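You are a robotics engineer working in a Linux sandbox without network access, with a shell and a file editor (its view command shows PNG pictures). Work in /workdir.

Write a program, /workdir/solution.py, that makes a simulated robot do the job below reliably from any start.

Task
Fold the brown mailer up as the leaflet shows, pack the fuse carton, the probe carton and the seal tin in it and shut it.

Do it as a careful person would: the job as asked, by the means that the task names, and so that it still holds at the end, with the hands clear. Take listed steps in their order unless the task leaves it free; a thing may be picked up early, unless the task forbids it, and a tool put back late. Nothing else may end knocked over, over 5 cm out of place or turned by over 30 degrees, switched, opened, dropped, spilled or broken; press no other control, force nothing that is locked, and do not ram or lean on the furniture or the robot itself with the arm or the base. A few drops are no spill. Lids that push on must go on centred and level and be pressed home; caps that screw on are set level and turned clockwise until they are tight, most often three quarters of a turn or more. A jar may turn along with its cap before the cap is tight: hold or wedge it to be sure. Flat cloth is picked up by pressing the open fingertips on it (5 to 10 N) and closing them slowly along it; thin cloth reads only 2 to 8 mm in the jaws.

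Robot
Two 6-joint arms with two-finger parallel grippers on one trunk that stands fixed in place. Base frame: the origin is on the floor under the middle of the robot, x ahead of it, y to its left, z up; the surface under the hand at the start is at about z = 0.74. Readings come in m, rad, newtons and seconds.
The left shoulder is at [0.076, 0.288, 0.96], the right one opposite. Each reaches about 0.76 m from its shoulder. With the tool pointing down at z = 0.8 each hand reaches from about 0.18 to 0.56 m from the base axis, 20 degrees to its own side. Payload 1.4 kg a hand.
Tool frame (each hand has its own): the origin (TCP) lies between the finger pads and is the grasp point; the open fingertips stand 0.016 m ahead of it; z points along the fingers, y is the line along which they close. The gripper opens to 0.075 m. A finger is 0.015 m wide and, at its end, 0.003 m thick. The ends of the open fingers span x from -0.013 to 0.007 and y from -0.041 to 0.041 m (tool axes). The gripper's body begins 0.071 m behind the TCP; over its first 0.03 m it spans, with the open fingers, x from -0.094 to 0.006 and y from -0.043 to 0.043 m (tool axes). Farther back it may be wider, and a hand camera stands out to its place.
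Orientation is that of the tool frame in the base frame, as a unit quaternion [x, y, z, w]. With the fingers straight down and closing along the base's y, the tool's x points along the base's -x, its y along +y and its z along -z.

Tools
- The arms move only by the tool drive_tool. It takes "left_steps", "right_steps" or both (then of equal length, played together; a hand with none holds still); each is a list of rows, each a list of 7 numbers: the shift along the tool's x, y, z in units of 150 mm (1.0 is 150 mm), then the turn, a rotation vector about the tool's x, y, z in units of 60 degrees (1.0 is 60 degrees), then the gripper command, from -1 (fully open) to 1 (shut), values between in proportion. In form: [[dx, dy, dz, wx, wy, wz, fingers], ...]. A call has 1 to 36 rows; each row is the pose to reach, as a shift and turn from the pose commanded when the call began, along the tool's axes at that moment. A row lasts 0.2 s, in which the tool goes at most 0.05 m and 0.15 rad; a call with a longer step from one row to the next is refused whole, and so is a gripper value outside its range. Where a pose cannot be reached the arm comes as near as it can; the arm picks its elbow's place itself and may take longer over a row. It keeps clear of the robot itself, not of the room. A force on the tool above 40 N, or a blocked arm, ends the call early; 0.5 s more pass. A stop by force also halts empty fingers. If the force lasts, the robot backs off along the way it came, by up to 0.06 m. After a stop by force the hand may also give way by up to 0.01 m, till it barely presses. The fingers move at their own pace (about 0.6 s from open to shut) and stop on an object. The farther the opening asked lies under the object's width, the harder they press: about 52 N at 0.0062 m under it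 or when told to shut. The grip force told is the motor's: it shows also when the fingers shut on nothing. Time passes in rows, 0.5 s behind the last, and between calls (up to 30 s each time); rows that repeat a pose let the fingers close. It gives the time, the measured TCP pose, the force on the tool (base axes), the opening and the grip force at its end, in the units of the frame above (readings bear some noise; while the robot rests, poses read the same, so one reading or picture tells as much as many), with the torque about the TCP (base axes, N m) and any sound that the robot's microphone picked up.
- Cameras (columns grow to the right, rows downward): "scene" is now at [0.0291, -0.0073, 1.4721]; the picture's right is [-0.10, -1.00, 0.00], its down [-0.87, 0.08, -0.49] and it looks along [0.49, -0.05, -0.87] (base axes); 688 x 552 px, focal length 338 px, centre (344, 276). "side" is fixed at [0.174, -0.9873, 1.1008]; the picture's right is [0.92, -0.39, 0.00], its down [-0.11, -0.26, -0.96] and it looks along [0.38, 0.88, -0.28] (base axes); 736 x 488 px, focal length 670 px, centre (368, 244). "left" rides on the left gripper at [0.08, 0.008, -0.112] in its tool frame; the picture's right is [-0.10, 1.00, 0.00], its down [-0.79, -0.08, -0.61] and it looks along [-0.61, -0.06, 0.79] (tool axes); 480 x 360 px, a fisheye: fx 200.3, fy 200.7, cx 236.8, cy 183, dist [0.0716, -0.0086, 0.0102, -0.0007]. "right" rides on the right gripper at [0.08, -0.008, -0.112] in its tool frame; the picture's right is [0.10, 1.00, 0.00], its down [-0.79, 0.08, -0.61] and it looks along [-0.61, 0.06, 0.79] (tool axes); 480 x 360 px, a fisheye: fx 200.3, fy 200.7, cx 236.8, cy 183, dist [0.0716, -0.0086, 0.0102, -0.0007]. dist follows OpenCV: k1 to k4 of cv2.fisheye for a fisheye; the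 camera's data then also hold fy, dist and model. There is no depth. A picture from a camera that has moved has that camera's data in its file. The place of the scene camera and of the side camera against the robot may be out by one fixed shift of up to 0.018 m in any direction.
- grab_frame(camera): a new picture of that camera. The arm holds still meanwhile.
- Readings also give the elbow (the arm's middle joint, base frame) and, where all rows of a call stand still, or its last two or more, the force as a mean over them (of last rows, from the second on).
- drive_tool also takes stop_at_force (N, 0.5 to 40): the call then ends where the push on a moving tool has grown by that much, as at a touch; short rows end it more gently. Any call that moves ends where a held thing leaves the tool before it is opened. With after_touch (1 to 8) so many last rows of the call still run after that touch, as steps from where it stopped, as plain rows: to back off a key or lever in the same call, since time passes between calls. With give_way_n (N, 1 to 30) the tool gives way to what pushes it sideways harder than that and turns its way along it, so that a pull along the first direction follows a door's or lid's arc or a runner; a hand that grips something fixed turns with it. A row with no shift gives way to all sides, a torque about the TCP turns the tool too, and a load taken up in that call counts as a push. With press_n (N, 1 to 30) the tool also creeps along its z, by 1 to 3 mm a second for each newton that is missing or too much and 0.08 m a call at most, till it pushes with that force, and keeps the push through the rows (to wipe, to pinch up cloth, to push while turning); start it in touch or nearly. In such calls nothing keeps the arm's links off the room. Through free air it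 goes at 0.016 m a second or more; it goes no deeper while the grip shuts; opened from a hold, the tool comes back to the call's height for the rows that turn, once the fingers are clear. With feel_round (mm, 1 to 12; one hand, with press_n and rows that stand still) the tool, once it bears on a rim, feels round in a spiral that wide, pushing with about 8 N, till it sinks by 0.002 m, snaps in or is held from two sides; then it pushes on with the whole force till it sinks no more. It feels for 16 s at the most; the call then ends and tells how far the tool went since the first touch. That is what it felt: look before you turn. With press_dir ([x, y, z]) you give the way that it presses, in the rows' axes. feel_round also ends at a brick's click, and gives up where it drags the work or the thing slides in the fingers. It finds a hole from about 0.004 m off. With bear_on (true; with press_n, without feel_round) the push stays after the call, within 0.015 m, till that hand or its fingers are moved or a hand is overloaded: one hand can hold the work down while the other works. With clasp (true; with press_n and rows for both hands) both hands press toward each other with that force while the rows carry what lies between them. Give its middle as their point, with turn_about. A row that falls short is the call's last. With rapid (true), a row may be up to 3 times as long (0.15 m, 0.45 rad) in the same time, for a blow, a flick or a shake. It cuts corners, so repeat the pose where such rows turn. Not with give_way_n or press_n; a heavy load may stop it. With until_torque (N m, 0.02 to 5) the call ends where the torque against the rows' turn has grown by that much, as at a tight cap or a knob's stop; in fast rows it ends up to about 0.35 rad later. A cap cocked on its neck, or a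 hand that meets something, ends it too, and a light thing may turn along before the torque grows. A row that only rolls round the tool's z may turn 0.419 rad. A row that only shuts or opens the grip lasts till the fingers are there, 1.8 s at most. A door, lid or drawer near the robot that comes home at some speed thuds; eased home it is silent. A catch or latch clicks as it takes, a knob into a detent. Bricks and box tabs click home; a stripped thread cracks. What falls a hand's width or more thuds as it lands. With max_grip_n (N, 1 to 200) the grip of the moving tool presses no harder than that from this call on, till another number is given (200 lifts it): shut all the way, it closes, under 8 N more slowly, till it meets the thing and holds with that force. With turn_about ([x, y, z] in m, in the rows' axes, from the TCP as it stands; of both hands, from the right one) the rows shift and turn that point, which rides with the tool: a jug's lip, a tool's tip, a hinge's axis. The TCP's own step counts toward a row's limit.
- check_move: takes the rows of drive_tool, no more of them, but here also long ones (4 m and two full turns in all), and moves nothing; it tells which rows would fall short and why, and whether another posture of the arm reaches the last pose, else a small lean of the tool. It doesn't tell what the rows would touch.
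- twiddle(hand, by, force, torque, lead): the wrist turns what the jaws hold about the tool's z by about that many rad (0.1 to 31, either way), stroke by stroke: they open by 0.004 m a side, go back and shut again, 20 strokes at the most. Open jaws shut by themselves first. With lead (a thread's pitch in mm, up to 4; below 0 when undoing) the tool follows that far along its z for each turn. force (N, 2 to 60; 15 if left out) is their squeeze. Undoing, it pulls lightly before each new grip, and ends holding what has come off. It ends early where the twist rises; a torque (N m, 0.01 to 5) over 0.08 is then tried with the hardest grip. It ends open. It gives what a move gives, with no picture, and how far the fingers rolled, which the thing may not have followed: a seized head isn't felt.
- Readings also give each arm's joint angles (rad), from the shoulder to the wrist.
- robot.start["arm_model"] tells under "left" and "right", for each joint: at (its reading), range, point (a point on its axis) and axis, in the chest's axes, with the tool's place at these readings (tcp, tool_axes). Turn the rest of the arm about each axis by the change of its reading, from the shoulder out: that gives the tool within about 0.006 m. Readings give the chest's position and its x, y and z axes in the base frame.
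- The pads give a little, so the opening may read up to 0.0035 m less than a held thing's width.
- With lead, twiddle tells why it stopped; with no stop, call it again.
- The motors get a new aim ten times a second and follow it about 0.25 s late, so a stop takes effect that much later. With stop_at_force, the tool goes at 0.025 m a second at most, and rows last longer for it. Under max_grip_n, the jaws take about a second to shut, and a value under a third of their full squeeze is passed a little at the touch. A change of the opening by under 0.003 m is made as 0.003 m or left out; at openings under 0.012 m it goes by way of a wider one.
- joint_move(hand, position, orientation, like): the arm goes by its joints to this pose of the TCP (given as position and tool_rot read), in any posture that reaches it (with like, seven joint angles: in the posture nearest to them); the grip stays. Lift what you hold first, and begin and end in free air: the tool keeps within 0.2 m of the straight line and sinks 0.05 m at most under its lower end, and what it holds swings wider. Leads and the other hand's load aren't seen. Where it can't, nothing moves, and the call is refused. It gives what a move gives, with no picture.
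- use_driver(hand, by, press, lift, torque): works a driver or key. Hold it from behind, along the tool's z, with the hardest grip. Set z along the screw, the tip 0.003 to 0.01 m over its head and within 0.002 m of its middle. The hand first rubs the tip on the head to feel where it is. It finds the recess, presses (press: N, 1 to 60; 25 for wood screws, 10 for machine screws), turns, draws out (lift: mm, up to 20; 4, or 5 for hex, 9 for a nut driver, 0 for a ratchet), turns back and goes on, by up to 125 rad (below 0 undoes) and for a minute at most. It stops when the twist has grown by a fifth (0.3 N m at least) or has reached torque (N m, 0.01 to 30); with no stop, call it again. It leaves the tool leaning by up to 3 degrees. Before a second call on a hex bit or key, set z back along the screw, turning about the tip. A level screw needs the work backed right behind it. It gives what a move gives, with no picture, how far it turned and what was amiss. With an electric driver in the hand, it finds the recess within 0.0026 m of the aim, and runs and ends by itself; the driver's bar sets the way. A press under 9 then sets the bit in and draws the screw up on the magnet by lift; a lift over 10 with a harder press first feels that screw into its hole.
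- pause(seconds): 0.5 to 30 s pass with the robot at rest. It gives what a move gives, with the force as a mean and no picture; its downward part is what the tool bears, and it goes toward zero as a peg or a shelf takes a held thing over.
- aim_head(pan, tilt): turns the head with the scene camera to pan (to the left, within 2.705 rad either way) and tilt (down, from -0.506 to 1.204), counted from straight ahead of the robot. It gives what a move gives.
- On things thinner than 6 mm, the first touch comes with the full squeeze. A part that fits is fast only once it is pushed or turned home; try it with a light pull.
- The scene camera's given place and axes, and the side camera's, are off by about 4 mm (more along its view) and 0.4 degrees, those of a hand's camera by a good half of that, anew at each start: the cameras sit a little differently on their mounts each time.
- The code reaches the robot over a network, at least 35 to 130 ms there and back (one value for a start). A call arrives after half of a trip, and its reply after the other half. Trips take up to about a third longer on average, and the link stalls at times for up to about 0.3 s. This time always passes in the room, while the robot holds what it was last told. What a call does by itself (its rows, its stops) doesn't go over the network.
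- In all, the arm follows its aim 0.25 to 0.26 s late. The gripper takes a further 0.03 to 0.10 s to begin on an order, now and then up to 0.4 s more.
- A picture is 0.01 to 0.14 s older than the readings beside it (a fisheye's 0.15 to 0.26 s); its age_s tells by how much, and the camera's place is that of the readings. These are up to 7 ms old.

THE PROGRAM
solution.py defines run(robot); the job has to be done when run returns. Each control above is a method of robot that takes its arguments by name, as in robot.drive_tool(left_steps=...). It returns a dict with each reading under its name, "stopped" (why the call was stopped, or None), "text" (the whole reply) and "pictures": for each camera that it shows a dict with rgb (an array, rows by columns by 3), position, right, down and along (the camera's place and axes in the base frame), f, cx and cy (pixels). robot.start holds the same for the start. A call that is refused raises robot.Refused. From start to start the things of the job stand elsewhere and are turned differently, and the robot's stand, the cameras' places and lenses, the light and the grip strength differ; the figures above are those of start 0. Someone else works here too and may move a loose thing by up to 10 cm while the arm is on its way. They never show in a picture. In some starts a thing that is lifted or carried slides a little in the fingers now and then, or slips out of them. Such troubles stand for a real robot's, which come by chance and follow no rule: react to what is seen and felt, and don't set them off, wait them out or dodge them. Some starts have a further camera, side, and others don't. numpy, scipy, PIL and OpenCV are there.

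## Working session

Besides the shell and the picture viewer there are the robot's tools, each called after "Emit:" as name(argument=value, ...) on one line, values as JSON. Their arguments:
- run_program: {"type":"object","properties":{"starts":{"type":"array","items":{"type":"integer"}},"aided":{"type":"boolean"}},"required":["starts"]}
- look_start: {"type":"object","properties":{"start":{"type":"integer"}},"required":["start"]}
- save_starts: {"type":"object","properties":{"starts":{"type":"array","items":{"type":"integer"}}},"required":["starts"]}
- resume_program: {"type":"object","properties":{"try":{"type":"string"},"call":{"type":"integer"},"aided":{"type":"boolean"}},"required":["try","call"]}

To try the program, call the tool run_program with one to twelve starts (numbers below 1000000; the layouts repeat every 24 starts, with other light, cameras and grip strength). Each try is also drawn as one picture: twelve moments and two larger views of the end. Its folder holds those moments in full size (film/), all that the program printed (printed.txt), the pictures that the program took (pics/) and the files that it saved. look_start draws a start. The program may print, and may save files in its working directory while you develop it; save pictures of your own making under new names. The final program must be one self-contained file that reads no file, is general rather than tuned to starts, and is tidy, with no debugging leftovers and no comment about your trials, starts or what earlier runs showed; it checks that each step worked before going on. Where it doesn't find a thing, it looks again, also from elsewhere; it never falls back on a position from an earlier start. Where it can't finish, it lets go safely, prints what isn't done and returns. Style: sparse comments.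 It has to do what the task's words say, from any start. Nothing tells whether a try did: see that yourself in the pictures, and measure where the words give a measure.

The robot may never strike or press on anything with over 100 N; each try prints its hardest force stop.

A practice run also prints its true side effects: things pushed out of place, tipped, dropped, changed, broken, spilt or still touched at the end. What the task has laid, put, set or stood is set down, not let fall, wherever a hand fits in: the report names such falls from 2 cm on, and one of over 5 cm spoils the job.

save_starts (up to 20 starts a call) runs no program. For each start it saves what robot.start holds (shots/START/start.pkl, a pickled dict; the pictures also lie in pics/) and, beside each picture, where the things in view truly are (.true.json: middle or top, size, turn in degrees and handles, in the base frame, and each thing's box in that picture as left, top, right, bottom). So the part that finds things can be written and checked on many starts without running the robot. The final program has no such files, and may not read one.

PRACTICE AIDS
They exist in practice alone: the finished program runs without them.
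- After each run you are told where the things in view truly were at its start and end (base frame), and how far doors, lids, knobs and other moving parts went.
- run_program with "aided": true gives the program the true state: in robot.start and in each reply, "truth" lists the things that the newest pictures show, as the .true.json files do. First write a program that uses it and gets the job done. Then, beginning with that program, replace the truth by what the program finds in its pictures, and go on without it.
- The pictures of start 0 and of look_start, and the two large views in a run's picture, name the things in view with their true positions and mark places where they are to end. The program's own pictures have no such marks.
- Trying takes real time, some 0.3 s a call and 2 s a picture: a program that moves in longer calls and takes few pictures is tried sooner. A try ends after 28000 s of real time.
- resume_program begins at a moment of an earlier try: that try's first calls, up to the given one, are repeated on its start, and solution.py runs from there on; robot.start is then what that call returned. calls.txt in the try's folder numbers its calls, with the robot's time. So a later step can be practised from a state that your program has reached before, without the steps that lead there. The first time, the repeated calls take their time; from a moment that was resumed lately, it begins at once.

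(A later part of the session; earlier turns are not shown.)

Emit:
run_program(starts=[120,122,124,128,129,131,132,135,136,137,138,139], aided=false)

```text
start 120: the program ran to its end; ended at 1387 s after 630 calls; force stops 0; side effects: none; picture: runs/067_start120/film.png
truly, at the start (base frame, m): brown mailer middle [0.439, -0.097, 0.741], turned 163.0 degrees; fuse carton middle [0.487, 0.327, 0.748], turned -27.0 degrees; brown mailer inside top [0.438, -0.1, 0.743], turned 163.0 degrees; probe carton middle [0.5, 0.203, 0.75], turned 37.0 degrees; seal tin middle [0.513, -0.433, 0.748], turned 132.0 degrees; brown mailer right front ear middle [0.348, 0.029, 0.741], turned to -0.0 degrees (shut 90.0, open 0.0); brown mailer right wall top middle [0.276, -0.048, 0.741], turned to 0.0 degrees (shut 90.0, open 0.0); brown mailer right inner wall middle [0.241, -0.037, 0.741], turned to 0.0 degrees (shut 90.0, open 0.0); brown mailer right outer wall middle [0.312, -0.059, 0.741], turned to 0.0 degrees (shut 90.0, open 0.0); brown mailer right back ear middle [0.294, -0.152, 0.741], turned to 0.0 degrees (shut 90.0, open 0.0); brown mailer front wall middle [0.466, -0.005, 0.741], turned to 0.0 degrees (shut 90.0, open 0.0); brown mailer right lid wing middle [0.277, -0.246, 0.741], turned to 0.0 degrees (shut 90.0, open 0.0); brown mailer back wall middle [0.411, -0.188, 0.741], turned to -0.0 degrees (shut 90.0, open 0.0); brown mailer lid middle [0.385, -0.278, 0.741], turned to -0.0 degrees (shut 90.0, open 0.0); brown mailer tuck flap middle [0.359, -0.365, 0.741], turned to -0.0 degrees (shut 90.0, open 0.0); brown mailer left front ear middle [0.583, -0.041, 0.741], turned to -0.0 degrees (shut 90.0, open 0.0)
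truly, at the end (base frame, m): brown mailer middle [0.388, -0.003, 0.741], turned -92.0 degrees; fuse carton middle [0.387, 0.044, 0.751], turned -6.0 degrees; brown mailer inside top [0.392, -0.004, 0.743], turned -92.0 degrees; probe carton middle [0.39, -0.003, 0.753], turned 0.0 degrees; seal tin middle [0.408, -0.048, 0.751], turned -172.0 degrees
truly, parts that move: brown mailer right front ear turns from 90 (shut) to 0 (open) degrees: -0 at the start, -8.9 to 146.8 on the way, 89.5 at the end; brown mailer right wall top turns from 90 (shut) to 0 (open) degrees: 0 at the start, -0.1 to 90.8 on the way, 89 at the end; brown mailer right inner wall turns from 90 (shut) to 0 (open) degrees: 0 at the start, -0.1 to 115.6 on the way, 90.4 at the end; brown mailer right outer wall turns from 90 (shut) to 0 (open) degrees: 0 at the start, 0 to 91.6 on the way, 89.6 at the end; brown mailer right back ear turns from 90 (shut) to 0 (open) degrees: 0 at the start, -8.8 to 140.7 on the way, 89.6 at the end; brown mailer front wall turns from 90 (shut) to 0 (open) degrees: 0 at the start, 0 to 139.9 on the way, 89.3 at the end; brown mailer right lid wing turns from 90 (shut) to 0 (open) degrees: 0 at the start, 0 to 160.7 on the way, 95.5 at the end; brown mailer back wall turns from 90 (shut) to 0 (open) degrees: -0 at the start, -0 to 139.2 on the way, 91.1 at the end
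The mailer is folded, packed and shut.

start 122: the program ran to its end; ended at 1441 s after 657 calls; force stops 0; side effects: none; picture: runs/067_start122/film.png
truly, at the start (base frame, m): brown mailer middle [0.345, 0.052, 0.741], turned -113.0 degrees; fuse carton middle [0.29, 0.382, 0.748], turned 177.0 degrees; brown mailer inside top [0.348, 0.051, 0.743], turned -113.0 degrees; probe carton middle [0.638, 0.242, 0.75], turned 138.0 degrees; seal tin middle [0.507, -0.222, 0.748], turned 138.0 degrees; brown mailer right outer wall middle [0.292, -0.069, 0.741], turned to 0.0 degrees (shut 90.0, open 0.0); brown mailer right wall top middle [0.277, -0.104, 0.741], turned to 0.0 degrees (shut 90.0, open 0.0); brown mailer right back ear middle [0.382, -0.098, 0.741], turned to 0.0 degrees (shut 90.0, open 0.0); brown mailer right inner wall middle [0.262, -0.137, 0.741], turned to 0.0 degrees (shut 90.0, open 0.0); brown mailer right front ear middle [0.21, -0.023, 0.741], turned to -0.0 degrees (shut 90.0, open 0.0); brown mailer left front ear middle [0.307, 0.202, 0.741], turned to -0.0 degrees (shut 90.0, open 0.0); brown mailer back wall middle [0.432, 0.014, 0.741], turned to -0.0 degrees (shut 90.0, open 0.0); brown mailer right lid wing middle [0.474, -0.127, 0.741], turned to 0.0 degrees (shut 90.0, open 0.0); brown mailer left wall top middle [0.412, 0.208, 0.741], turned to 0.0 degrees (shut 90.0, open 0.0); brown mailer left outer wall middle [0.398, 0.174, 0.741], turned to 0.0 degrees (shut 90.0, open 0.0); brown mailer left inner wall middle [0.427, 0.242, 0.741], turned to 0.0 degrees (shut 90.0, open 0.0)
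truly, at the end (base frame, m): brown mailer middle [0.395, -0.002, 0.741], turned -91.0 degrees; fuse carton middle [0.395, 0.047, 0.751], turned 173.0 degrees; brown mailer inside top [0.399, -0.002, 0.743], turned -91.0 degrees; probe carton middle [0.397, -0.003, 0.753], turned 179.0 degrees; seal tin middle [0.417, -0.049, 0.751], turned -154.0 degrees
truly, parts that move: brown mailer right outer wall turns from 90 (shut) to 0 (open) degrees: 0 at the start, 0 to 90.7 on the way, 89.6 at the end; brown mailer right wall top turns from 90 (shut) to 0 (open) degrees: 0 at the start, 0 to 90.5 on the way, 88.6 at the end; brown mailer right back ear turns from 90 (shut) to 0 (open) degrees: 0 at the start, -6.5 to 142.4 on the way, 89.6 at the end; brown mailer right inner wall turns from 90 (shut) to 0 (open) degrees: 0 at the start, 0 to 118.8 on the way, 90.8 at the end; brown mailer right front ear turns from 90 (shut) to 0 (open) degrees: -0 at the start, -4.2 to 145.4 on the way, 89.5 at the end; brown mailer left front ear turns from 90 (shut) to 0 (open) degrees: -0 at the start, -7.1 to 145.1 on the way, 89.5 at the end; brown mailer back wall turns from 90 (shut) to 0 (open) degrees: -0 at the start, -0 to 138.1 on the way, 91 at the end; brown mailer right lid wing turns from 90 (shut) to 0 (open) degrees: 0 at the start, 0 to 160.3 on the way, 95.4 at the end
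Trying to set the probe carton aside: the probe carton is not in the jaws.
The mailer is folded, packed and shut.

start 124: the program ran to its end; ended at 1417 s after 652 calls; force stops 1, the hardest at 98 N; side effects: none; picture: runs/067_start124/film.png
truly, at the start (base frame, m): brown mailer middle [0.468, 0.086, 0.741], turned -168.0 degrees; fuse carton middle [0.368, 0.311, 0.748], turned 111.0 degrees; brown mailer inside top [0.469, 0.082, 0.743], turned -168.0 degrees; probe carton middle [0.265, 0.3, 0.75], turned -173.0 degrees; seal tin middle [0.284, -0.147, 0.748], turned 82.0 degrees; brown mailer right inner wall middle [0.266, 0.043, 0.741], turned to 0.0 degrees (shut 90.0, open 0.0); brown mailer right wall top middle [0.302, 0.051, 0.741], turned to 0.0 degrees (shut 90.0, open 0.0); brown mailer right back ear middle [0.368, -0.031, 0.741], turned to 0.0 degrees (shut 90.0, open 0.0); brown mailer right outer wall middle [0.339, 0.059, 0.741], turned to 0.0 degrees (shut 90.0, open 0.0); brown mailer right lid wing middle [0.398, -0.123, 0.741], turned to 0.0 degrees (shut 90.0, open 0.0); brown mailer right front ear middle [0.329, 0.153, 0.741], turned to -0.0 degrees (shut 90.0, open 0.0); brown mailer front wall middle [0.448, 0.179, 0.741], turned to 0.0 degrees (shut 90.0, open 0.0); brown mailer back wall middle [0.488, -0.007, 0.741], turned to -0.0 degrees (shut 90.0, open 0.0); brown mailer lid middle [0.508, -0.099, 0.741], turned to -0.0 degrees (shut 90.0, open 0.0); brown mailer left front ear middle [0.569, 0.204, 0.741], turned to -0.0 degrees (shut 90.0, open 0.0); brown mailer tuck flap middle [0.526, -0.187, 0.741], turned to -0.0 degrees (shut 90.0, open 0.0)
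truly, at the end (base frame, m): brown mailer middle [0.379, -0.002, 0.741], turned -92.0 degrees; fuse carton middle [0.38, 0.044, 0.751], turned 174.0 degrees; brown mailer inside top [0.383, -0.003, 0.743], turned -92.0 degrees; probe carton middle [0.381, -0.002, 0.753], turned -180.0 degrees; seal tin middle [0.399, -0.048, 0.751], turned 48.0 degrees
truly, parts that move: brown mailer right inner wall turns from 90 (shut) to 0 (open) degrees: 0 at the start, 0 to 122.5 on the way, 91.1 at the end; brown mailer right wall top turns from 90 (shut) to 0 (open) degrees: 0 at the start, 0 to 90.5 on the way, 88.3 at the end; brown mailer right back ear turns from 90 (shut) to 0 (open) degrees: 0 at the start, -5.5 to 142.2 on the way, 89.6 at the end; brown mailer right outer wall turns from 90 (shut) to 0 (open) degrees: 0 at the start, 0 to 90.9 on the way, 89.6 at the end; brown mailer right lid wing turns from 90 (shut) to 0 (open) degrees: 0 at the start, 0 to 158.7 on the way, 94.5 at the end; brown mailer right front ear turns from 90 (shut) to 0 (open) degrees: -0 at the start, -10.1 to 143.8 on the way, 89.5 at the end; brown mailer front wall turns from 90 (shut) to 0 (open) degrees: 0 at the start, 0 to 140.1 on the way, 89.2 at the end; brown mailer back wall turns from 90 (shut) to 0 (open) degrees: -0 at the start, -0 to 137.6 on the way, 91.1 at the end
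The mailer is folded, packed and shut.

start 128: the program ran to its end; ended at 1530 s after 741 calls; force stops 1, the hardest at 102 N; side effects: none; picture: runs/067_start128/film.png
truly, at the start (base frame, m): brown mailer middle [0.282, -0.017, 0.741], turned -88.0 degrees; fuse carton middle [0.285, 0.321, 0.748], turned 32.0 degrees; brown mailer inside top [0.286, -0.017, 0.743], turned -88.0 degrees; probe carton middle [0.457, 0.304, 0.75], turned 3.0 degrees; seal tin middle [0.26, -0.413, 0.748], turned 148.0 degrees; brown mailer right outer wall middle [0.287, -0.149, 0.741], turned to 0.0 degrees (shut 90.0, open 0.0); brown mailer right back ear middle [0.381, -0.136, 0.741], turned to 0.0 degrees (shut 90.0, open 0.0); brown mailer back wall middle [0.378, -0.013, 0.741], turned to -0.0 degrees (shut 90.0, open 0.0); brown mailer right wall top middle [0.288, -0.186, 0.741], turned to 0.0 degrees (shut 90.0, open 0.0); brown mailer left wall top middle [0.276, 0.153, 0.741], turned to 0.0 degrees (shut 90.0, open 0.0); brown mailer left outer wall middle [0.277, 0.116, 0.741], turned to 0.0 degrees (shut 90.0, open 0.0); brown mailer left inner wall middle [0.274, 0.19, 0.741], turned to 0.0 degrees (shut 90.0, open 0.0); brown mailer left back ear middle [0.371, 0.109, 0.741], turned to 0.0 degrees (shut 90.0, open 0.0); brown mailer right inner wall middle [0.29, -0.223, 0.741], turned to 0.0 degrees (shut 90.0, open 0.0); brown mailer right front ear middle [0.193, -0.143, 0.741], turned to -0.0 degrees (shut 90.0, open 0.0); brown mailer front wall middle [0.187, -0.02, 0.741], turned to 0.0 degrees (shut 90.0, open 0.0)
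truly, at the end (base frame, m): brown mailer middle [0.379, 0.006, 0.741], turned -91.0 degrees; fuse carton middle [0.385, 0.053, 0.751], turned -6.0 degrees; brown mailer inside top [0.383, 0.006, 0.743], turned -91.0 degrees; probe carton middle [0.384, 0.006, 0.753], turned -1.0 degrees; seal tin middle [0.4, -0.04, 0.751], turned -159.0 degrees
truly, parts that move: brown mailer right outer wall turns from 90 (shut) to 0 (open) degrees: 0 at the start, 0 to 90.6 on the way, 89.6 at the end; brown mailer right back ear turns from 90 (shut) to 0 (open) degrees: 0 at the start, -10.9 to 142.2 on the way, 89.6 at the end; brown mailer back wall turns from 90 (shut) to 0 (open) degrees: -0 at the start, -0 to 138.7 on the way, 90.7 at the end; brown mailer right wall top turns from 90 (shut) to 0 (open) degrees: 0 at the start, -0.7 to 90.5 on the way, 88.2 at the end; brown mailer left wall top turns from 90 (shut) to 0 (open) degrees: 0 at the start, -0.1 to 98.3 on the way, 90.6 at the end; brown mailer left outer wall turns from 90 (shut) to 0 (open) degrees: 0 at the start, 0 to 90.4 on the way, 89.6 at the end; brown mailer left inner wall turns from 90 (shut) to 0 (open) degrees: 0 at the start, 0 to 110.7 on the way, 88.8 at the end; brown mailer left back ear turns from 90 (shut) to 0 (open) degrees: 0 at the start, -1.1 to 140.5 on the way, 89.6 at the end
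Trying to pack the fuse carton: the fuse carton is not in the jaws.
Trying to pack the fuse carton: the fuse carton is not in the jaws.
The mailer is folded, packed and shut.

start 129: the program ran to its end; ended at 330 s after 163 calls; force stops 0; side effects: none; picture: runs/067_start129/film.png
truly, at the start (base frame, m): brown mailer middle [0.401, 0.232, 0.741], turned -126.0 degrees; fuse carton middle [0.446, 0.515, 0.748], turned 44.0 degrees; brown mailer inside top [0.404, 0.229, 0.743], turned -126.0 degrees; probe carton middle [0.246, 0.407, 0.75], turned 86.0 degrees; seal tin middle [0.457, -0.159, 0.748], turned -41.0 degrees; brown mailer right inner wall middle [0.28, 0.064, 0.741], turned to 0.0 degrees (shut 90.0, open 0.0); brown mailer front wall middle [0.324, 0.288, 0.741], turned to 0.0 degrees (shut 90.0, open 0.0); brown mailer right wall top middle [0.301, 0.094, 0.741], turned to 0.0 degrees (shut 90.0, open 0.0); brown mailer right outer wall middle [0.323, 0.124, 0.741], turned to 0.0 degrees (shut 90.0, open 0.0); brown mailer right back ear middle [0.405, 0.077, 0.741], turned to 0.0 degrees (shut 90.0, open 0.0); brown mailer right front ear middle [0.253, 0.188, 0.741], turned to -0.0 degrees (shut 90.0, open 0.0); brown mailer left front ear middle [0.397, 0.386, 0.741], turned to -0.0 degrees (shut 90.0, open 0.0); brown mailer right lid wing middle [0.489, 0.029, 0.741], turned to 0.0 degrees (shut 90.0, open 0.0); brown mailer left outer wall middle [0.479, 0.339, 0.741], turned to 0.0 degrees (shut 90.0, open 0.0); brown mailer left wall top middle [0.501, 0.369, 0.741], turned to 0.0 degrees (shut 90.0, open 0.0); brown mailer back wall middle [0.478, 0.175, 0.741], turned to -0.0 degrees (shut 90.0, open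 0.0)
truly, at the end (base frame, m): brown mailer middle [0.384, 0.185, 0.742], turned -177.0 degrees; fuse carton middle [0.447, 0.548, 0.748], turned 33.0 degrees; brown mailer inside top [0.384, 0.181, 0.743], turned -177.0 degrees; probe carton middle [0.322, 0.502, 0.75], turned 39.0 degrees; seal tin middle [0.361, -0.403, 0.748], turned -67.0 degrees; brown mailer left inner wall middle [0.59, 0.194, 0.741], turned to 0.1 degrees (shut 90.0, open 0.0); brown mailer left wall top middle [0.553, 0.192, 0.742], turned to -0.1 degrees (shut 90.0, open 0.0); brown mailer right outer wall middle [0.251, 0.179, 0.741], turned to 0.0 degrees (shut 90.0, open 0.0); brown mailer left outer wall middle [0.516, 0.191, 0.742], turned to 0.0 degrees (shut 90.0, open 0.0); brown mailer right front ear middle [0.257, 0.274, 0.742], turned to 0.0 degrees (shut 90.0, open 0.0); brown mailer left back ear middle [0.51, 0.096, 0.742], turned to 0.0 degrees (shut 90.0, open 0.0); brown mailer right wall top middle [0.214, 0.177, 0.742], turned to 0.0 degrees (shut 90.0, open 0.0); brown mailer front wall middle [0.38, 0.28, 0.742], turned to 0.0 degrees (shut 90.0, open 0.0); brown mailer right back ear middle [0.265, 0.085, 0.742], turned to 0.0 degrees (shut 90.0, open 0.0); brown mailer right inner wall middle [0.177, 0.176, 0.742], turned to 0.0 degrees (shut 90.0, open 0.0); brown mailer back wall middle [0.388, 0.089, 0.742], turned to -0.0 degrees (shut 90.0, open 0.0)
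truly, parts that move: brown mailer right inner wall turns from 90 (shut) to 0 (open) degrees: 0 at the start, 0 to 0 on the way, 0 at the end; brown mailer front wall turns from 90 (shut) to 0 (open) degrees: 0 at the start, 0 to 0 on the way, 0 at the end; brown mailer right wall top turns from 90 (shut) to 0 (open) degrees: 0 at the start, 0 to 0 on the way, 0 at the end; brown mailer right outer wall turns from 90 (shut) to 0 (open) degrees: 0 at the start, 0 to 0 on the way, 0 at the end; brown mailer right back ear turns from 90 (shut) to 0 (open) degrees: 0 at the start, 0 to 0 on the way, 0 at the end; brown mailer right front ear turns from 90 (shut) to 0 (open) degrees: -0 at the start, -0 to -0 on the way, 0 at the end; brown mailer left front ear turns from 90 (shut) to 0 (open) degrees: -0 at the start, -0 to -0 on the way, 0 at the end; brown mailer right lid wing turns from 90 (shut) to 0 (open) degrees: 0 at the start, 0 to 0 on the way, 0 at the end
Trying to set the seal tin aside: the seal tin is not in the jaws.
Trying to set the seal tin aside: the seal tin is not in the jaws.
Stopped: the right arm finds no free way. Not done: placing the blank, calibrating, the back wall, turning the mailer, the front wall, the right ears, the left ears, the right side, the left side, packing, shutting the lid.
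The hands could not be taken back.

start 131: the program ran to its end; ended at 1462 s after 662 calls; force stops 0; side effects: none; picture: runs/067_start131/film.png
truly, at the start (base frame, m): brown mailer middle [0.398, -0.08, 0.741], turned -75.0 degrees; fuse carton middle [0.554, 0.248, 0.748], turned 60.0 degrees; brown mailer inside top [0.402, -0.079, 0.743], turned -75.0 degrees; probe carton middle [0.395, 0.305, 0.75], turned -78.0 degrees; seal tin middle [0.338, -0.312, 0.748], turned -7.0 degrees; brown mailer right front ear middle [0.34, -0.223, 0.741], turned to -0.0 degrees (shut 90.0, open 0.0); brown mailer front wall middle [0.306, -0.105, 0.741], turned to 0.0 degrees (shut 90.0, open 0.0); brown mailer right outer wall middle [0.433, -0.207, 0.741], turned to 0.0 degrees (shut 90.0, open 0.0); brown mailer right wall top middle [0.443, -0.243, 0.741], turned to 0.0 degrees (shut 90.0, open 0.0); brown mailer right inner wall middle [0.453, -0.279, 0.741], turned to 0.0 degrees (shut 90.0, open 0.0); brown mailer right back ear middle [0.521, -0.173, 0.741], turned to 0.0 degrees (shut 90.0, open 0.0); brown mailer back wall middle [0.49, -0.054, 0.741], turned to -0.0 degrees (shut 90.0, open 0.0); brown mailer left front ear middle [0.275, 0.013, 0.741], turned to -0.0 degrees (shut 90.0, open 0.0); brown mailer left outer wall middle [0.363, 0.048, 0.741], turned to 0.0 degrees (shut 90.0, open 0.0); brown mailer left back ear middle [0.456, 0.064, 0.741], turned to 0.0 degrees (shut 90.0, open 0.0); brown mailer left wall top middle [0.353, 0.084, 0.741], turned to 0.0 degrees (shut 90.0, open 0.0)
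truly, at the end (base frame, m): brown mailer middle [0.379, 0.013, 0.741], turned -90.0 degrees; fuse carton middle [0.38, 0.06, 0.751], turned -5.0 degrees; brown mailer inside top [0.383, 0.013, 0.743], turned -90.0 degrees; probe carton middle [0.38, 0.011, 0.753], turned -180.0 degrees; seal tin middle [0.402, -0.035, 0.751], turned -20.0 degrees
truly, parts that move: brown mailer right front ear turns from 90 (shut) to 0 (open) degrees: -0 at the start, -6.2 to 143.3 on the way, 89.5 at the end; brown mailer front wall turns from 90 (shut) to 0 (open) degrees: 0 at the start, 0 to 138.6 on the way, 89.3 at the end; brown mailer right outer wall turns from 90 (shut) to 0 (open) degrees: 0 at the start, 0 to 91.9 on the way, 89.6 at the end; brown mailer right wall top turns from 90 (shut) to 0 (open) degrees: 0 at the start, 0 to 89.7 on the way, 87.5 at the end; brown mailer right inner wall turns from 90 (shut) to 0 (open) degrees: 0 at the start, -0.9 to 119.5 on the way, 91.9 at the end; brown mailer right back ear turns from 90 (shut) to 0 (open) degrees: 0 at the start, -9 to 140.9 on the way, 89.6 at the end; brown mailer back wall turns from 90 (shut) to 0 (open) degrees: -0 at the start, -0 to 139.3 on the way, 91 at the end; brown mailer left front ear turns from 90 (shut) to 0 (open) degrees: -0 at the start, -7.7 to 142.6 on the way, 89.5 at the end
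The mailer is folded, packed and shut.

start 132: the program ran to its end; ended at 1351 s after 629 calls; force stops 0; side effects: none; picture: runs/067_start132/film.png
truly, at the start (base frame, m): brown mailer middle [0.514, -0.094, 0.741], turned 140.0 degrees; fuse carton middle [0.332, 0.157, 0.748], turned -5.0 degrees; brown mailer inside top [0.511, -0.097, 0.743], turned 140.0 degrees; probe carton middle [0.373, 0.347, 0.75], turned -31.0 degrees; seal tin middle [0.367, -0.457, 0.748], turned -140.0 degrees; brown mailer right lid wing middle [0.306, -0.168, 0.741], turned to 0.0 degrees (shut 90.0, open 0.0); brown mailer right inner wall middle [0.355, 0.038, 0.741], turned to 0.0 degrees (shut 90.0, open 0.0); brown mailer right wall top middle [0.383, 0.014, 0.741], turned to 0.0 degrees (shut 90.0, open 0.0); brown mailer right back ear middle [0.359, -0.088, 0.741], turned to 0.0 degrees (shut 90.0, open 0.0); brown mailer lid middle [0.392, -0.24, 0.741], turned to -0.0 degrees (shut 90.0, open 0.0); brown mailer right outer wall middle [0.412, -0.01, 0.741], turned to 0.0 degrees (shut 90.0, open 0.0); brown mailer right front ear middle [0.48, 0.056, 0.741], turned to -0.0 degrees (shut 90.0, open 0.0); brown mailer tuck flap middle [0.335, -0.309, 0.741], turned to -0.0 degrees (shut 90.0, open 0.0); brown mailer back wall middle [0.452, -0.168, 0.741], turned to -0.0 degrees (shut 90.0, open 0.0); brown mailer left lid wing middle [0.478, -0.312, 0.741], turned to 0.0 degrees (shut 90.0, open 0.0); brown mailer left back ear middle [0.547, -0.245, 0.741], turned to 0.0 degrees (shut 90.0, open 0.0)
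truly, at the end (base frame, m): brown mailer middle [0.397, 0.001, 0.741], turned -92.0 degrees; fuse carton middle [0.401, 0.046, 0.751], turned -9.0 degrees; brown mailer inside top [0.401, 0.001, 0.743], turned -92.0 degrees; probe carton middle [0.399, -0.002, 0.753], turned 1.0 degrees; seal tin middle [0.418, -0.048, 0.751], turned -50.0 degrees
truly, parts that move: brown mailer right lid wing turns from 90 (shut) to 0 (open) degrees: 0 at the start, 0 to 158.5 on the way, 94.3 at the end; brown mailer right inner wall turns from 90 (shut) to 0 (open) degrees: 0 at the start, 0 to 116.9 on the way, 91.2 at the end; brown mailer right wall top turns from 90 (shut) to 0 (open) degrees: 0 at the start, -0.1 to 90.6 on the way, 88.2 at the end; brown mailer right back ear turns from 90 (shut) to 0 (open) degrees: 0 at the start, -9.2 to 141.5 on the way, 89.6 at the end; brown mailer lid turns from 90 (shut) to 0 (open) degrees: -0 at the start, -6.3 to 91.2 on the way, 91.2 at the end; brown mailer right outer wall turns from 90 (shut) to 0 (open) degrees: 0 at the start, 0 to 90.6 on the way, 89.6 at the end; brown mailer right front ear turns from 90 (shut) to 0 (open) degrees: -0 at the start, -6.3 to 143.5 on the way, 89.5 at the end; brown mailer tuck flap turns from 90 (shut) to 0 (open) degrees: -0 at the start, -0 to 115 on the way, 88.4 at the end
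The mailer is folded, packed and shut.

start 135: the program ran to its end; ended at 1485 s after 673 calls; force stops 1, the hardest at 54 N; side effects: none; picture: runs/067_start135/film.png
truly, at the start (base frame, m): brown mailer middle [0.393, 0.013, 0.741], turned -17.0 degrees; fuse carton middle [0.236, 0.221, 0.748], turned -16.0 degrees; brown mailer inside top [0.394, 0.017, 0.743], turned -17.0 degrees; probe carton middle [0.251, 0.372, 0.75], turned -53.0 degrees; seal tin middle [0.33, -0.198, 0.748], turned 59.0 degrees; brown mailer left lid wing middle [0.339, 0.227, 0.741], turned to 0.0 degrees (shut 90.0, open 0.0); brown mailer front wall middle [0.366, -0.078, 0.741], turned to 0.0 degrees (shut 90.0, open 0.0); brown mailer left front ear middle [0.249, -0.043, 0.741], turned to -0.0 degrees (shut 90.0, open 0.0); brown mailer lid middle [0.447, 0.195, 0.741], turned to -0.0 degrees (shut 90.0, open 0.0); brown mailer left back ear middle [0.302, 0.138, 0.741], turned to 0.0 degrees (shut 90.0, open 0.0); brown mailer back wall middle [0.42, 0.105, 0.741], turned to -0.0 degrees (shut 90.0, open 0.0); brown mailer tuck flap middle [0.472, 0.281, 0.741], turned to -0.0 degrees (shut 90.0, open 0.0); brown mailer left outer wall middle [0.266, 0.051, 0.741], turned to 0.0 degrees (shut 90.0, open 0.0); brown mailer right front ear middle [0.483, -0.112, 0.741], turned to -0.0 degrees (shut 90.0, open 0.0); brown mailer left wall top middle [0.23, 0.061, 0.741], turned to 0.0 degrees (shut 90.0, open 0.0); brown mailer left inner wall middle [0.195, 0.072, 0.741], turned to 0.0 degrees (shut 90.0, open 0.0)
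truly, at the end (base frame, m): brown mailer middle [0.373, 0.003, 0.741], turned -92.0 degrees; fuse carton middle [0.373, 0.05, 0.751], turned -5.0 degrees; brown mailer inside top [0.377, 0.003, 0.743], turned -92.0 degrees; probe carton middle [0.375, 0.003, 0.753], turned 0.0 degrees; seal tin middle [0.393, -0.042, 0.751], turned 45.0 degrees
truly, parts that move: brown mailer left lid wing turns from 90 (shut) to 0 (open) degrees: 0 at the start, 0 to 156.9 on the way, 93.3 at the end; brown mailer front wall turns from 90 (shut) to 0 (open) degrees: 0 at the start, 0 to 138.8 on the way, 89.6 at the end; brown mailer left front ear turns from 90 (shut) to 0 (open) degrees: -0 at the start, -8 to 141.9 on the way, 89.5 at the end; brown mailer lid turns from 90 (shut) to 0 (open) degrees: -0 at the start, -7 to 91.5 on the way, 91.5 at the end; brown mailer left back ear turns from 90 (shut) to 0 (open) degrees: 0 at the start, -1.1 to 140.6 on the way, 89.6 at the end; brown mailer back wall turns from 90 (shut) to 0 (open) degrees: -0 at the start, -0 to 137.5 on the way, 90.7 at the end; brown mailer tuck flap turns from 90 (shut) to 0 (open) degrees: -0 at the start, -0 to 116.1 on the way, 88.1 at the end; brown mailer left outer wall turns from 90 (shut) to 0 (open) degrees: 0 at the start, 0 to 90.4 on the way, 89.6 at the end
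The mailer is folded, packed and shut.

start 136: the program ran to its end; ended at 1445 s after 663 calls; force stops 1, the hardest at 61 N; side effects: none; picture: runs/067_start136/film.png
truly, at the start (base frame, m): brown mailer middle [0.573, 0.111, 0.741], turned 76.0 degrees; fuse carton middle [0.421, 0.519, 0.748], turned 156.0 degrees; brown mailer inside top [0.569, 0.112, 0.743], turned 76.0 degrees; probe carton middle [0.295, 0.364, 0.75], turned -131.0 degrees; seal tin middle [0.283, -0.132, 0.748], turned -11.0 degrees; brown mailer left lid wing middle [0.362, 0.046, 0.741], turned to 0.0 degrees (shut 90.0, open 0.0); brown mailer tuck flap middle [0.301, 0.177, 0.741], turned to -0.0 degrees (shut 90.0, open 0.0); brown mailer right lid wing middle [0.415, 0.265, 0.741], turned to 0.0 degrees (shut 90.0, open 0.0); brown mailer lid middle [0.389, 0.155, 0.741], turned to -0.0 degrees (shut 90.0, open 0.0); brown mailer left back ear middle [0.453, 0.014, 0.741], turned to 0.0 degrees (shut 90.0, open 0.0); brown mailer right back ear middle [0.51, 0.252, 0.741], turned to 0.0 degrees (shut 90.0, open 0.0); brown mailer back wall middle [0.48, 0.133, 0.741], turned to -0.0 degrees (shut 90.0, open 0.0); brown mailer left inner wall middle [0.524, -0.09, 0.741], turned to 0.0 degrees (shut 90.0, open 0.0); brown mailer left wall top middle [0.533, -0.054, 0.741], turned to 0.0 degrees (shut 90.0, open 0.0); brown mailer left outer wall middle [0.542, -0.018, 0.741], turned to 0.0 degrees (shut 90.0, open 0.0); brown mailer right outer wall middle [0.604, 0.239, 0.741], turned to 0.0 degrees (shut 90.0, open 0.0)
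truly, at the end (base frame, m): brown mailer middle [0.375, 0.012, 0.741], turned -90.0 degrees; fuse carton middle [0.375, 0.058, 0.751], turned 178.0 degrees; brown mailer inside top [0.379, 0.012, 0.743], turned -90.0 degrees; probe carton middle [0.377, 0.011, 0.753], turned 179.0 degrees; seal tin middle [0.396, -0.035, 0.751], turned -65.0 degrees
truly, parts that move: brown mailer left lid wing turns from 90 (shut) to 0 (open) degrees: 0 at the start, 0 to 157.7 on the way, 93.9 at the end; brown mailer tuck flap turns from 90 (shut) to 0 (open) degrees: -0 at the start, -0 to 115.1 on the way, 88.5 at the end; brown mailer right lid wing turns from 90 (shut) to 0 (open) degrees: 0 at the start, -0.5 to 162.1 on the way, 96.4 at the end; brown mailer lid turns from 90 (shut) to 0 (open) degrees: -0 at the start, -6.8 to 91.1 on the way, 91.1 at the end; brown mailer left back ear turns from 90 (shut) to 0 (open) degrees: 0 at the start, -1.2 to 139.8 on the way, 89.6 at the end; brown mailer right back ear turns from 90 (shut) to 0 (open) degrees: 0 at the start, -6.2 to 141.7 on the way, 89.6 at the end; brown mailer back wall turns from 90 (shut) to 0 (open) degrees: -0 at the start, -0 to 137.9 on the way, 91.1 at the end; brown mailer left inner wall turns from 90 (shut) to 0 (open) degrees: 0 at the start, 0 to 108 on the way, 86.5 at the end
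The mailer is folded, packed and shut.

start 137: the program ran to its end; ended at 1412 s after 652 calls; force stops 2, the hardest at 114 N; side effects: none; picture: runs/067_start137/film.png
truly, at the start (base frame, m): brown mailer middle [0.452, 0.217, 0.741], turned -37.0 degrees; fuse carton middle [0.317, 0.481, 0.748], turned -105.0 degrees; brown mailer inside top [0.454, 0.221, 0.743], turned -37.0 degrees; probe carton middle [0.538, 0.551, 0.75], turned 40.0 degrees; seal tin middle [0.442, -0.254, 0.748], turned -171.0 degrees; brown mailer left inner wall middle [0.286, 0.341, 0.741], turned to 0.0 degrees (shut 90.0, open 0.0); brown mailer left back ear middle [0.41, 0.366, 0.741], turned to 0.0 degrees (shut 90.0, open 0.0); brown mailer left wall top middle [0.316, 0.319, 0.741], turned to 0.0 degrees (shut 90.0, open 0.0); brown mailer left outer wall middle [0.346, 0.297, 0.741], turned to 0.0 degrees (shut 90.0, open 0.0); brown mailer left lid wing middle [0.475, 0.437, 0.741], turned to 0.0 degrees (shut 90.0, open 0.0); brown mailer front wall middle [0.395, 0.141, 0.741], turned to 0.0 degrees (shut 90.0, open 0.0); brown mailer left front ear middle [0.297, 0.215, 0.741], turned to -0.0 degrees (shut 90.0, open 0.0); brown mailer back wall middle [0.509, 0.294, 0.741], turned to -0.0 degrees (shut 90.0, open 0.0); brown mailer right front ear middle [0.494, 0.069, 0.741], turned to -0.0 degrees (shut 90.0, open 0.0); brown mailer lid middle [0.565, 0.369, 0.741], turned to -0.0 degrees (shut 90.0, open 0.0); brown mailer tuck flap middle [0.619, 0.442, 0.741], turned to -0.0 degrees (shut 90.0, open 0.0)
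truly, at the end (base frame, m): brown mailer middle [0.389, 0.007, 0.741], turned -91.0 degrees; fuse carton middle [0.389, 0.051, 0.751], turned 174.0 degrees; brown mailer inside top [0.393, 0.007, 0.743], turned -91.0 degrees; probe carton middle [0.393, 0.005, 0.753], turned 1.0 degrees; seal tin middle [0.409, -0.041, 0.751], turned -144.0 degrees
truly, parts that move: brown mailer left inner wall turns from 90 (shut) to 0 (open) degrees: 0 at the start, 0 to 104.3 on the way, 86.1 at the end; brown mailer left back ear turns from 90 (shut) to 0 (open) degrees: 0 at the start, -1.2 to 141.6 on the way, 89.6 at the end; brown mailer left wall top turns from 90 (shut) to 0 (open) degrees: 0 at the start, 0 to 98.1 on the way, 93.3 at the end; brown mailer left outer wall turns from 90 (shut) to 0 (open) degrees: 0 at the start, 0 to 90.4 on the way, 89.6 at the end; brown mailer left lid wing turns from 90 (shut) to 0 (open) degrees: 0 at the start, 0 to 164.5 on the way, 97.9 at the end; brown mailer front wall turns from 90 (shut) to 0 (open) degrees: 0 at the start, 0 to 140.2 on the way, 89.3 at the end; brown mailer left front ear turns from 90 (shut) to 0 (open) degrees: -0 at the start, -10.8 to 144.6 on the way, 89.5 at the end; brown mailer back wall turns from 90 (shut) to 0 (open) degrees: -0 at the start, -0 to 136.4 on the way, 91 at the end
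The mailer is folded, packed and shut.

start 138: the program ran to its end; ended at 1454 s after 666 calls; force stops 2, the hardest at 74 N; side effects: none; picture: runs/067_start138/film.png
truly, at the start (base frame, m): brown mailer middle [0.391, 0.224, 0.741], turned -150.0 degrees; fuse carton middle [0.268, 0.389, 0.748], turned -55.0 degrees; brown mailer inside top [0.393, 0.22, 0.743], turned -150.0 degrees; probe carton middle [0.345, 0.532, 0.75], turned 27.0 degrees; seal tin middle [0.313, -0.204, 0.748], turned -101.0 degrees; brown mailer right back ear middle [0.333, 0.08, 0.741], turned to 0.0 degrees (shut 90.0, open 0.0); brown mailer right lid wing middle [0.39, 0.003, 0.741], turned to 0.0 degrees (shut 90.0, open 0.0); brown mailer right inner wall middle [0.213, 0.119, 0.741], turned to 0.0 degrees (shut 90.0, open 0.0); brown mailer right wall top middle [0.245, 0.138, 0.741], turned to 0.0 degrees (shut 90.0, open 0.0); brown mailer right outer wall middle [0.277, 0.157, 0.741], turned to 0.0 degrees (shut 90.0, open 0.0); brown mailer right front ear middle [0.238, 0.243, 0.741], turned to -0.0 degrees (shut 90.0, open 0.0); brown mailer front wall middle [0.343, 0.306, 0.741], turned to 0.0 degrees (shut 90.0, open 0.0); brown mailer back wall middle [0.44, 0.141, 0.741], turned to -0.0 degrees (shut 90.0, open 0.0); brown mailer lid middle [0.487, 0.06, 0.741], turned to -0.0 degrees (shut 90.0, open 0.0); brown mailer left front ear middle [0.449, 0.367, 0.741], turned to -0.0 degrees (shut 90.0, open 0.0); brown mailer tuck flap middle [0.533, -0.018, 0.741], turned to -0.0 degrees (shut 90.0, open 0.0)
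truly, at the end (base frame, m): brown mailer middle [0.398, 0.011, 0.741], turned -90.0 degrees; fuse carton middle [0.401, 0.059, 0.751], turned -7.0 degrees; brown mailer inside top [0.402, 0.011, 0.743], turned -90.0 degrees; probe carton middle [0.402, 0.01, 0.753], turned -1.0 degrees; seal tin middle [0.422, -0.038, 0.751], turned -90.0 degrees
truly, parts that move: brown mailer right back ear turns from 90 (shut) to 0 (open) degrees: 0 at the start, -7.5 to 140.7 on the way, 89.6 at the end; brown mailer right lid wing turns from 90 (shut) to 0 (open) degrees: 0 at the start, 0 to 157.7 on the way, 93.8 at the end; brown mailer right inner wall turns from 90 (shut) to 0 (open) degrees: 0 at the start, 0 to 122.5 on the way, 91.6 at the end; brown mailer right wall top turns from 90 (shut) to 0 (open) degrees: 0 at the start, 0 to 90 on the way, 87.8 at the end; brown mailer right outer wall turns from 90 (shut) to 0 (open) degrees: 0 at the start, 0 to 92.2 on the way, 89.6 at the end; brown mailer right front ear turns from 90 (shut) to 0 (open) degrees: -0 at the start, -6.7 to 144.8 on the way, 89.5 at the end; brown mailer front wall turns from 90 (shut) to 0 (open) degrees: 0 at the start, 0 to 139.2 on the way, 89.3 at the end; brown mailer back wall turns from 90 (shut) to 0 (open) degrees: -0 at the start, -0 to 136.8 on the way, 91 at the end
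Trying to fold the right back ear: the right hand is off its place.
Trying to pack the probe carton: the probe carton is not in the jaws.
The mailer is folded, packed and shut.

start 139: the program ran to its end; ended at 1402 s after 646 calls; force stops 1, the hardest at 55 N; side effects: none; picture: runs/067_start139/film.png
truly, at the start (base frame, m): brown mailer middle [0.278, 0.003, 0.741], turned -75.0 degrees; fuse carton middle [0.453, 0.321, 0.748], turned -14.0 degrees; brown mailer inside top [0.282, 0.004, 0.743], turned -75.0 degrees; probe carton middle [0.348, 0.258, 0.75], turned -158.0 degrees; seal tin middle [0.326, -0.331, 0.748], turned 102.0 degrees; brown mailer left back ear middle [0.338, 0.146, 0.741], turned to 0.0 degrees (shut 90.0, open 0.0); brown mailer left outer wall middle [0.245, 0.132, 0.741], turned to 0.0 degrees (shut 90.0, open 0.0); brown mailer left wall top middle [0.235, 0.168, 0.741], turned to 0.0 degrees (shut 90.0, open 0.0); brown mailer right outer wall middle [0.312, -0.125, 0.741], turned to 0.0 degrees (shut 90.0, open 0.0); brown mailer right front ear middle [0.218, -0.139, 0.741], turned to -0.0 degrees (shut 90.0, open 0.0); brown mailer left inner wall middle [0.226, 0.203, 0.741], turned to 0.0 degrees (shut 90.0, open 0.0); brown mailer front wall middle [0.186, -0.021, 0.741], turned to 0.0 degrees (shut 90.0, open 0.0); brown mailer right wall top middle [0.321, -0.161, 0.741], turned to 0.0 degrees (shut 90.0, open 0.0); brown mailer left lid wing middle [0.433, 0.16, 0.741], turned to 0.0 degrees (shut 90.0, open 0.0); brown mailer right inner wall middle [0.33, -0.196, 0.741], turned to 0.0 degrees (shut 90.0, open 0.0); brown mailer back wall middle [0.371, 0.028, 0.741], turned to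 -0.0 degrees (shut 90.0, open 0.0)
truly, at the end (base frame, m): brown mailer middle [0.377, 0.003, 0.741], turned -90.0 degrees; fuse carton middle [0.379, 0.048, 0.751], turned -5.0 degrees; brown mailer inside top [0.381, 0.003, 0.743], turned -90.0 degrees; probe carton middle [0.379, 0.001, 0.753], turned -176.0 degrees; seal tin middle [0.399, -0.043, 0.751], turned 91.0 degrees
truly, parts that move: brown mailer left back ear turns from 90 (shut) to 0 (open) degrees: 0 at the start, -1.1 to 143.3 on the way, 89.6 at the end; brown mailer left outer wall turns from 90 (shut) to 0 (open) degrees: 0 at the start, 0 to 90.4 on the way, 89.6 at the end; brown mailer left wall top turns from 90 (shut) to 0 (open) degrees: 0 at the start, -0.1 to 98.1 on the way, 91.1 at the end; brown mailer right outer wall turns from 90 (shut) to 0 (open) degrees: 0 at the start, 0 to 92.4 on the way, 89.6 at the end; brown mailer right front ear turns from 90 (shut) to 0 (open) degrees: -0 at the start, -10.8 to 145.4 on the way, 89.5 at the end; brown mailer left inner wall turns from 90 (shut) to 0 (open) degrees: 0 at the start, 0 to 106.2 on the way, 88.3 at the end; brown mailer front wall turns from 90 (shut) to 0 (open) degrees: 0 at the start, 0 to 140.5 on the way, 89.3 at the end; brown mailer right wall top turns from 90 (shut) to 0 (open) degrees: 0 at the start, 0 to 90.4 on the way, 87.8 at the end
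The mailer is folded, packed and shut.
```

```bash
cd /workdir; cp solution.py dev/final_067.py; ls runs/067_start137 | head; grep -v "s drive_tool$\|s grab_frame$\|s pause$\|s aim_head$" runs/067_start{124,128,135,136,137,138,139}/calls.txt | cut -c1-250 | head -40; cat runs/067_start137/printed.txt; tail -12 runs/067_start129/calls.txt
```

```text
calls.txt
film
film.png
pics
printed.txt
solution.py
runs/067_start124/calls.txt:382 833.7 s joint_move
runs/067_start124/calls.txt:398 871.7 s joint_move
runs/067_start124/calls.txt:483 1047.1 s joint_move
runs/067_start124/calls.txt:485 1053.1 s joint_move
runs/067_start128/calls.txt:86 162.0 s joint_move
runs/067_start128/calls.txt:88 167.9 s joint_move
runs/067_start128/calls.txt:438 907.2 s joint_move
runs/067_start128/calls.txt:454 944.1 s joint_move
runs/067_start128/calls.txt:531 1106.6 s joint_move
runs/067_start128/calls.txt:533 1112.3 s joint_move
runs/067_start128/calls.txt:581 1193.0 s joint_move
runs/067_start128/calls.txt:632 1283.0 s joint_move
runs/067_start135/calls.txt:505 1122.8 s joint_move
runs/067_start135/calls.txt:507 1128.6 s joint_move
runs/067_start136/calls.txt:495 1080.0 s joint_move
runs/067_start136/calls.txt:497 1085.8 s joint_move
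runs/067_start137/calls.txt:103 197.7 s joint_move
runs/067_start137/calls.txt:105 203.1 s joint_move
runs/067_start137/calls.txt:404 881.8 s joint_move
runs/067_start137/calls.txt:420 919.9 s joint_move
runs/067_start138/calls.txt:396 870.9 s joint_move
runs/067_start138/calls.txt:412 910.3 s joint_move
runs/067_start138/calls.txt:481 1057.0 s joint_move
runs/067_start138/calls.txt:483 1062.8 s joint_move
runs/067_start138/calls.txt:532 1152.5 s joint_move
runs/067_start138/calls.txt:557 1197.5 s joint_move
runs/067_start139/calls.txt:396 874.7 s joint_move
runs/067_start139/calls.txt:412 911.5 s joint_move
runs/067_start139/calls.txt:478 1047.3 s joint_move
runs/067_start139/calls.txt:480 1052.9 s joint_move
The mailer is folded, packed and shut.
152 291.2 s drive_tool
153 291.3 s grab_frame
154 296.4 s drive_tool
155 296.4 s grab_frame
156 296.6 s grab_frame
157 298.1 s drive_tool
158 317.6 s drive_tool
159 319.0 s drive_tool
160 320.6 s drive_tool
161 326.2 s drive_tool
162 327.4 s drive_tool
163 330.2 s drive_tool
```

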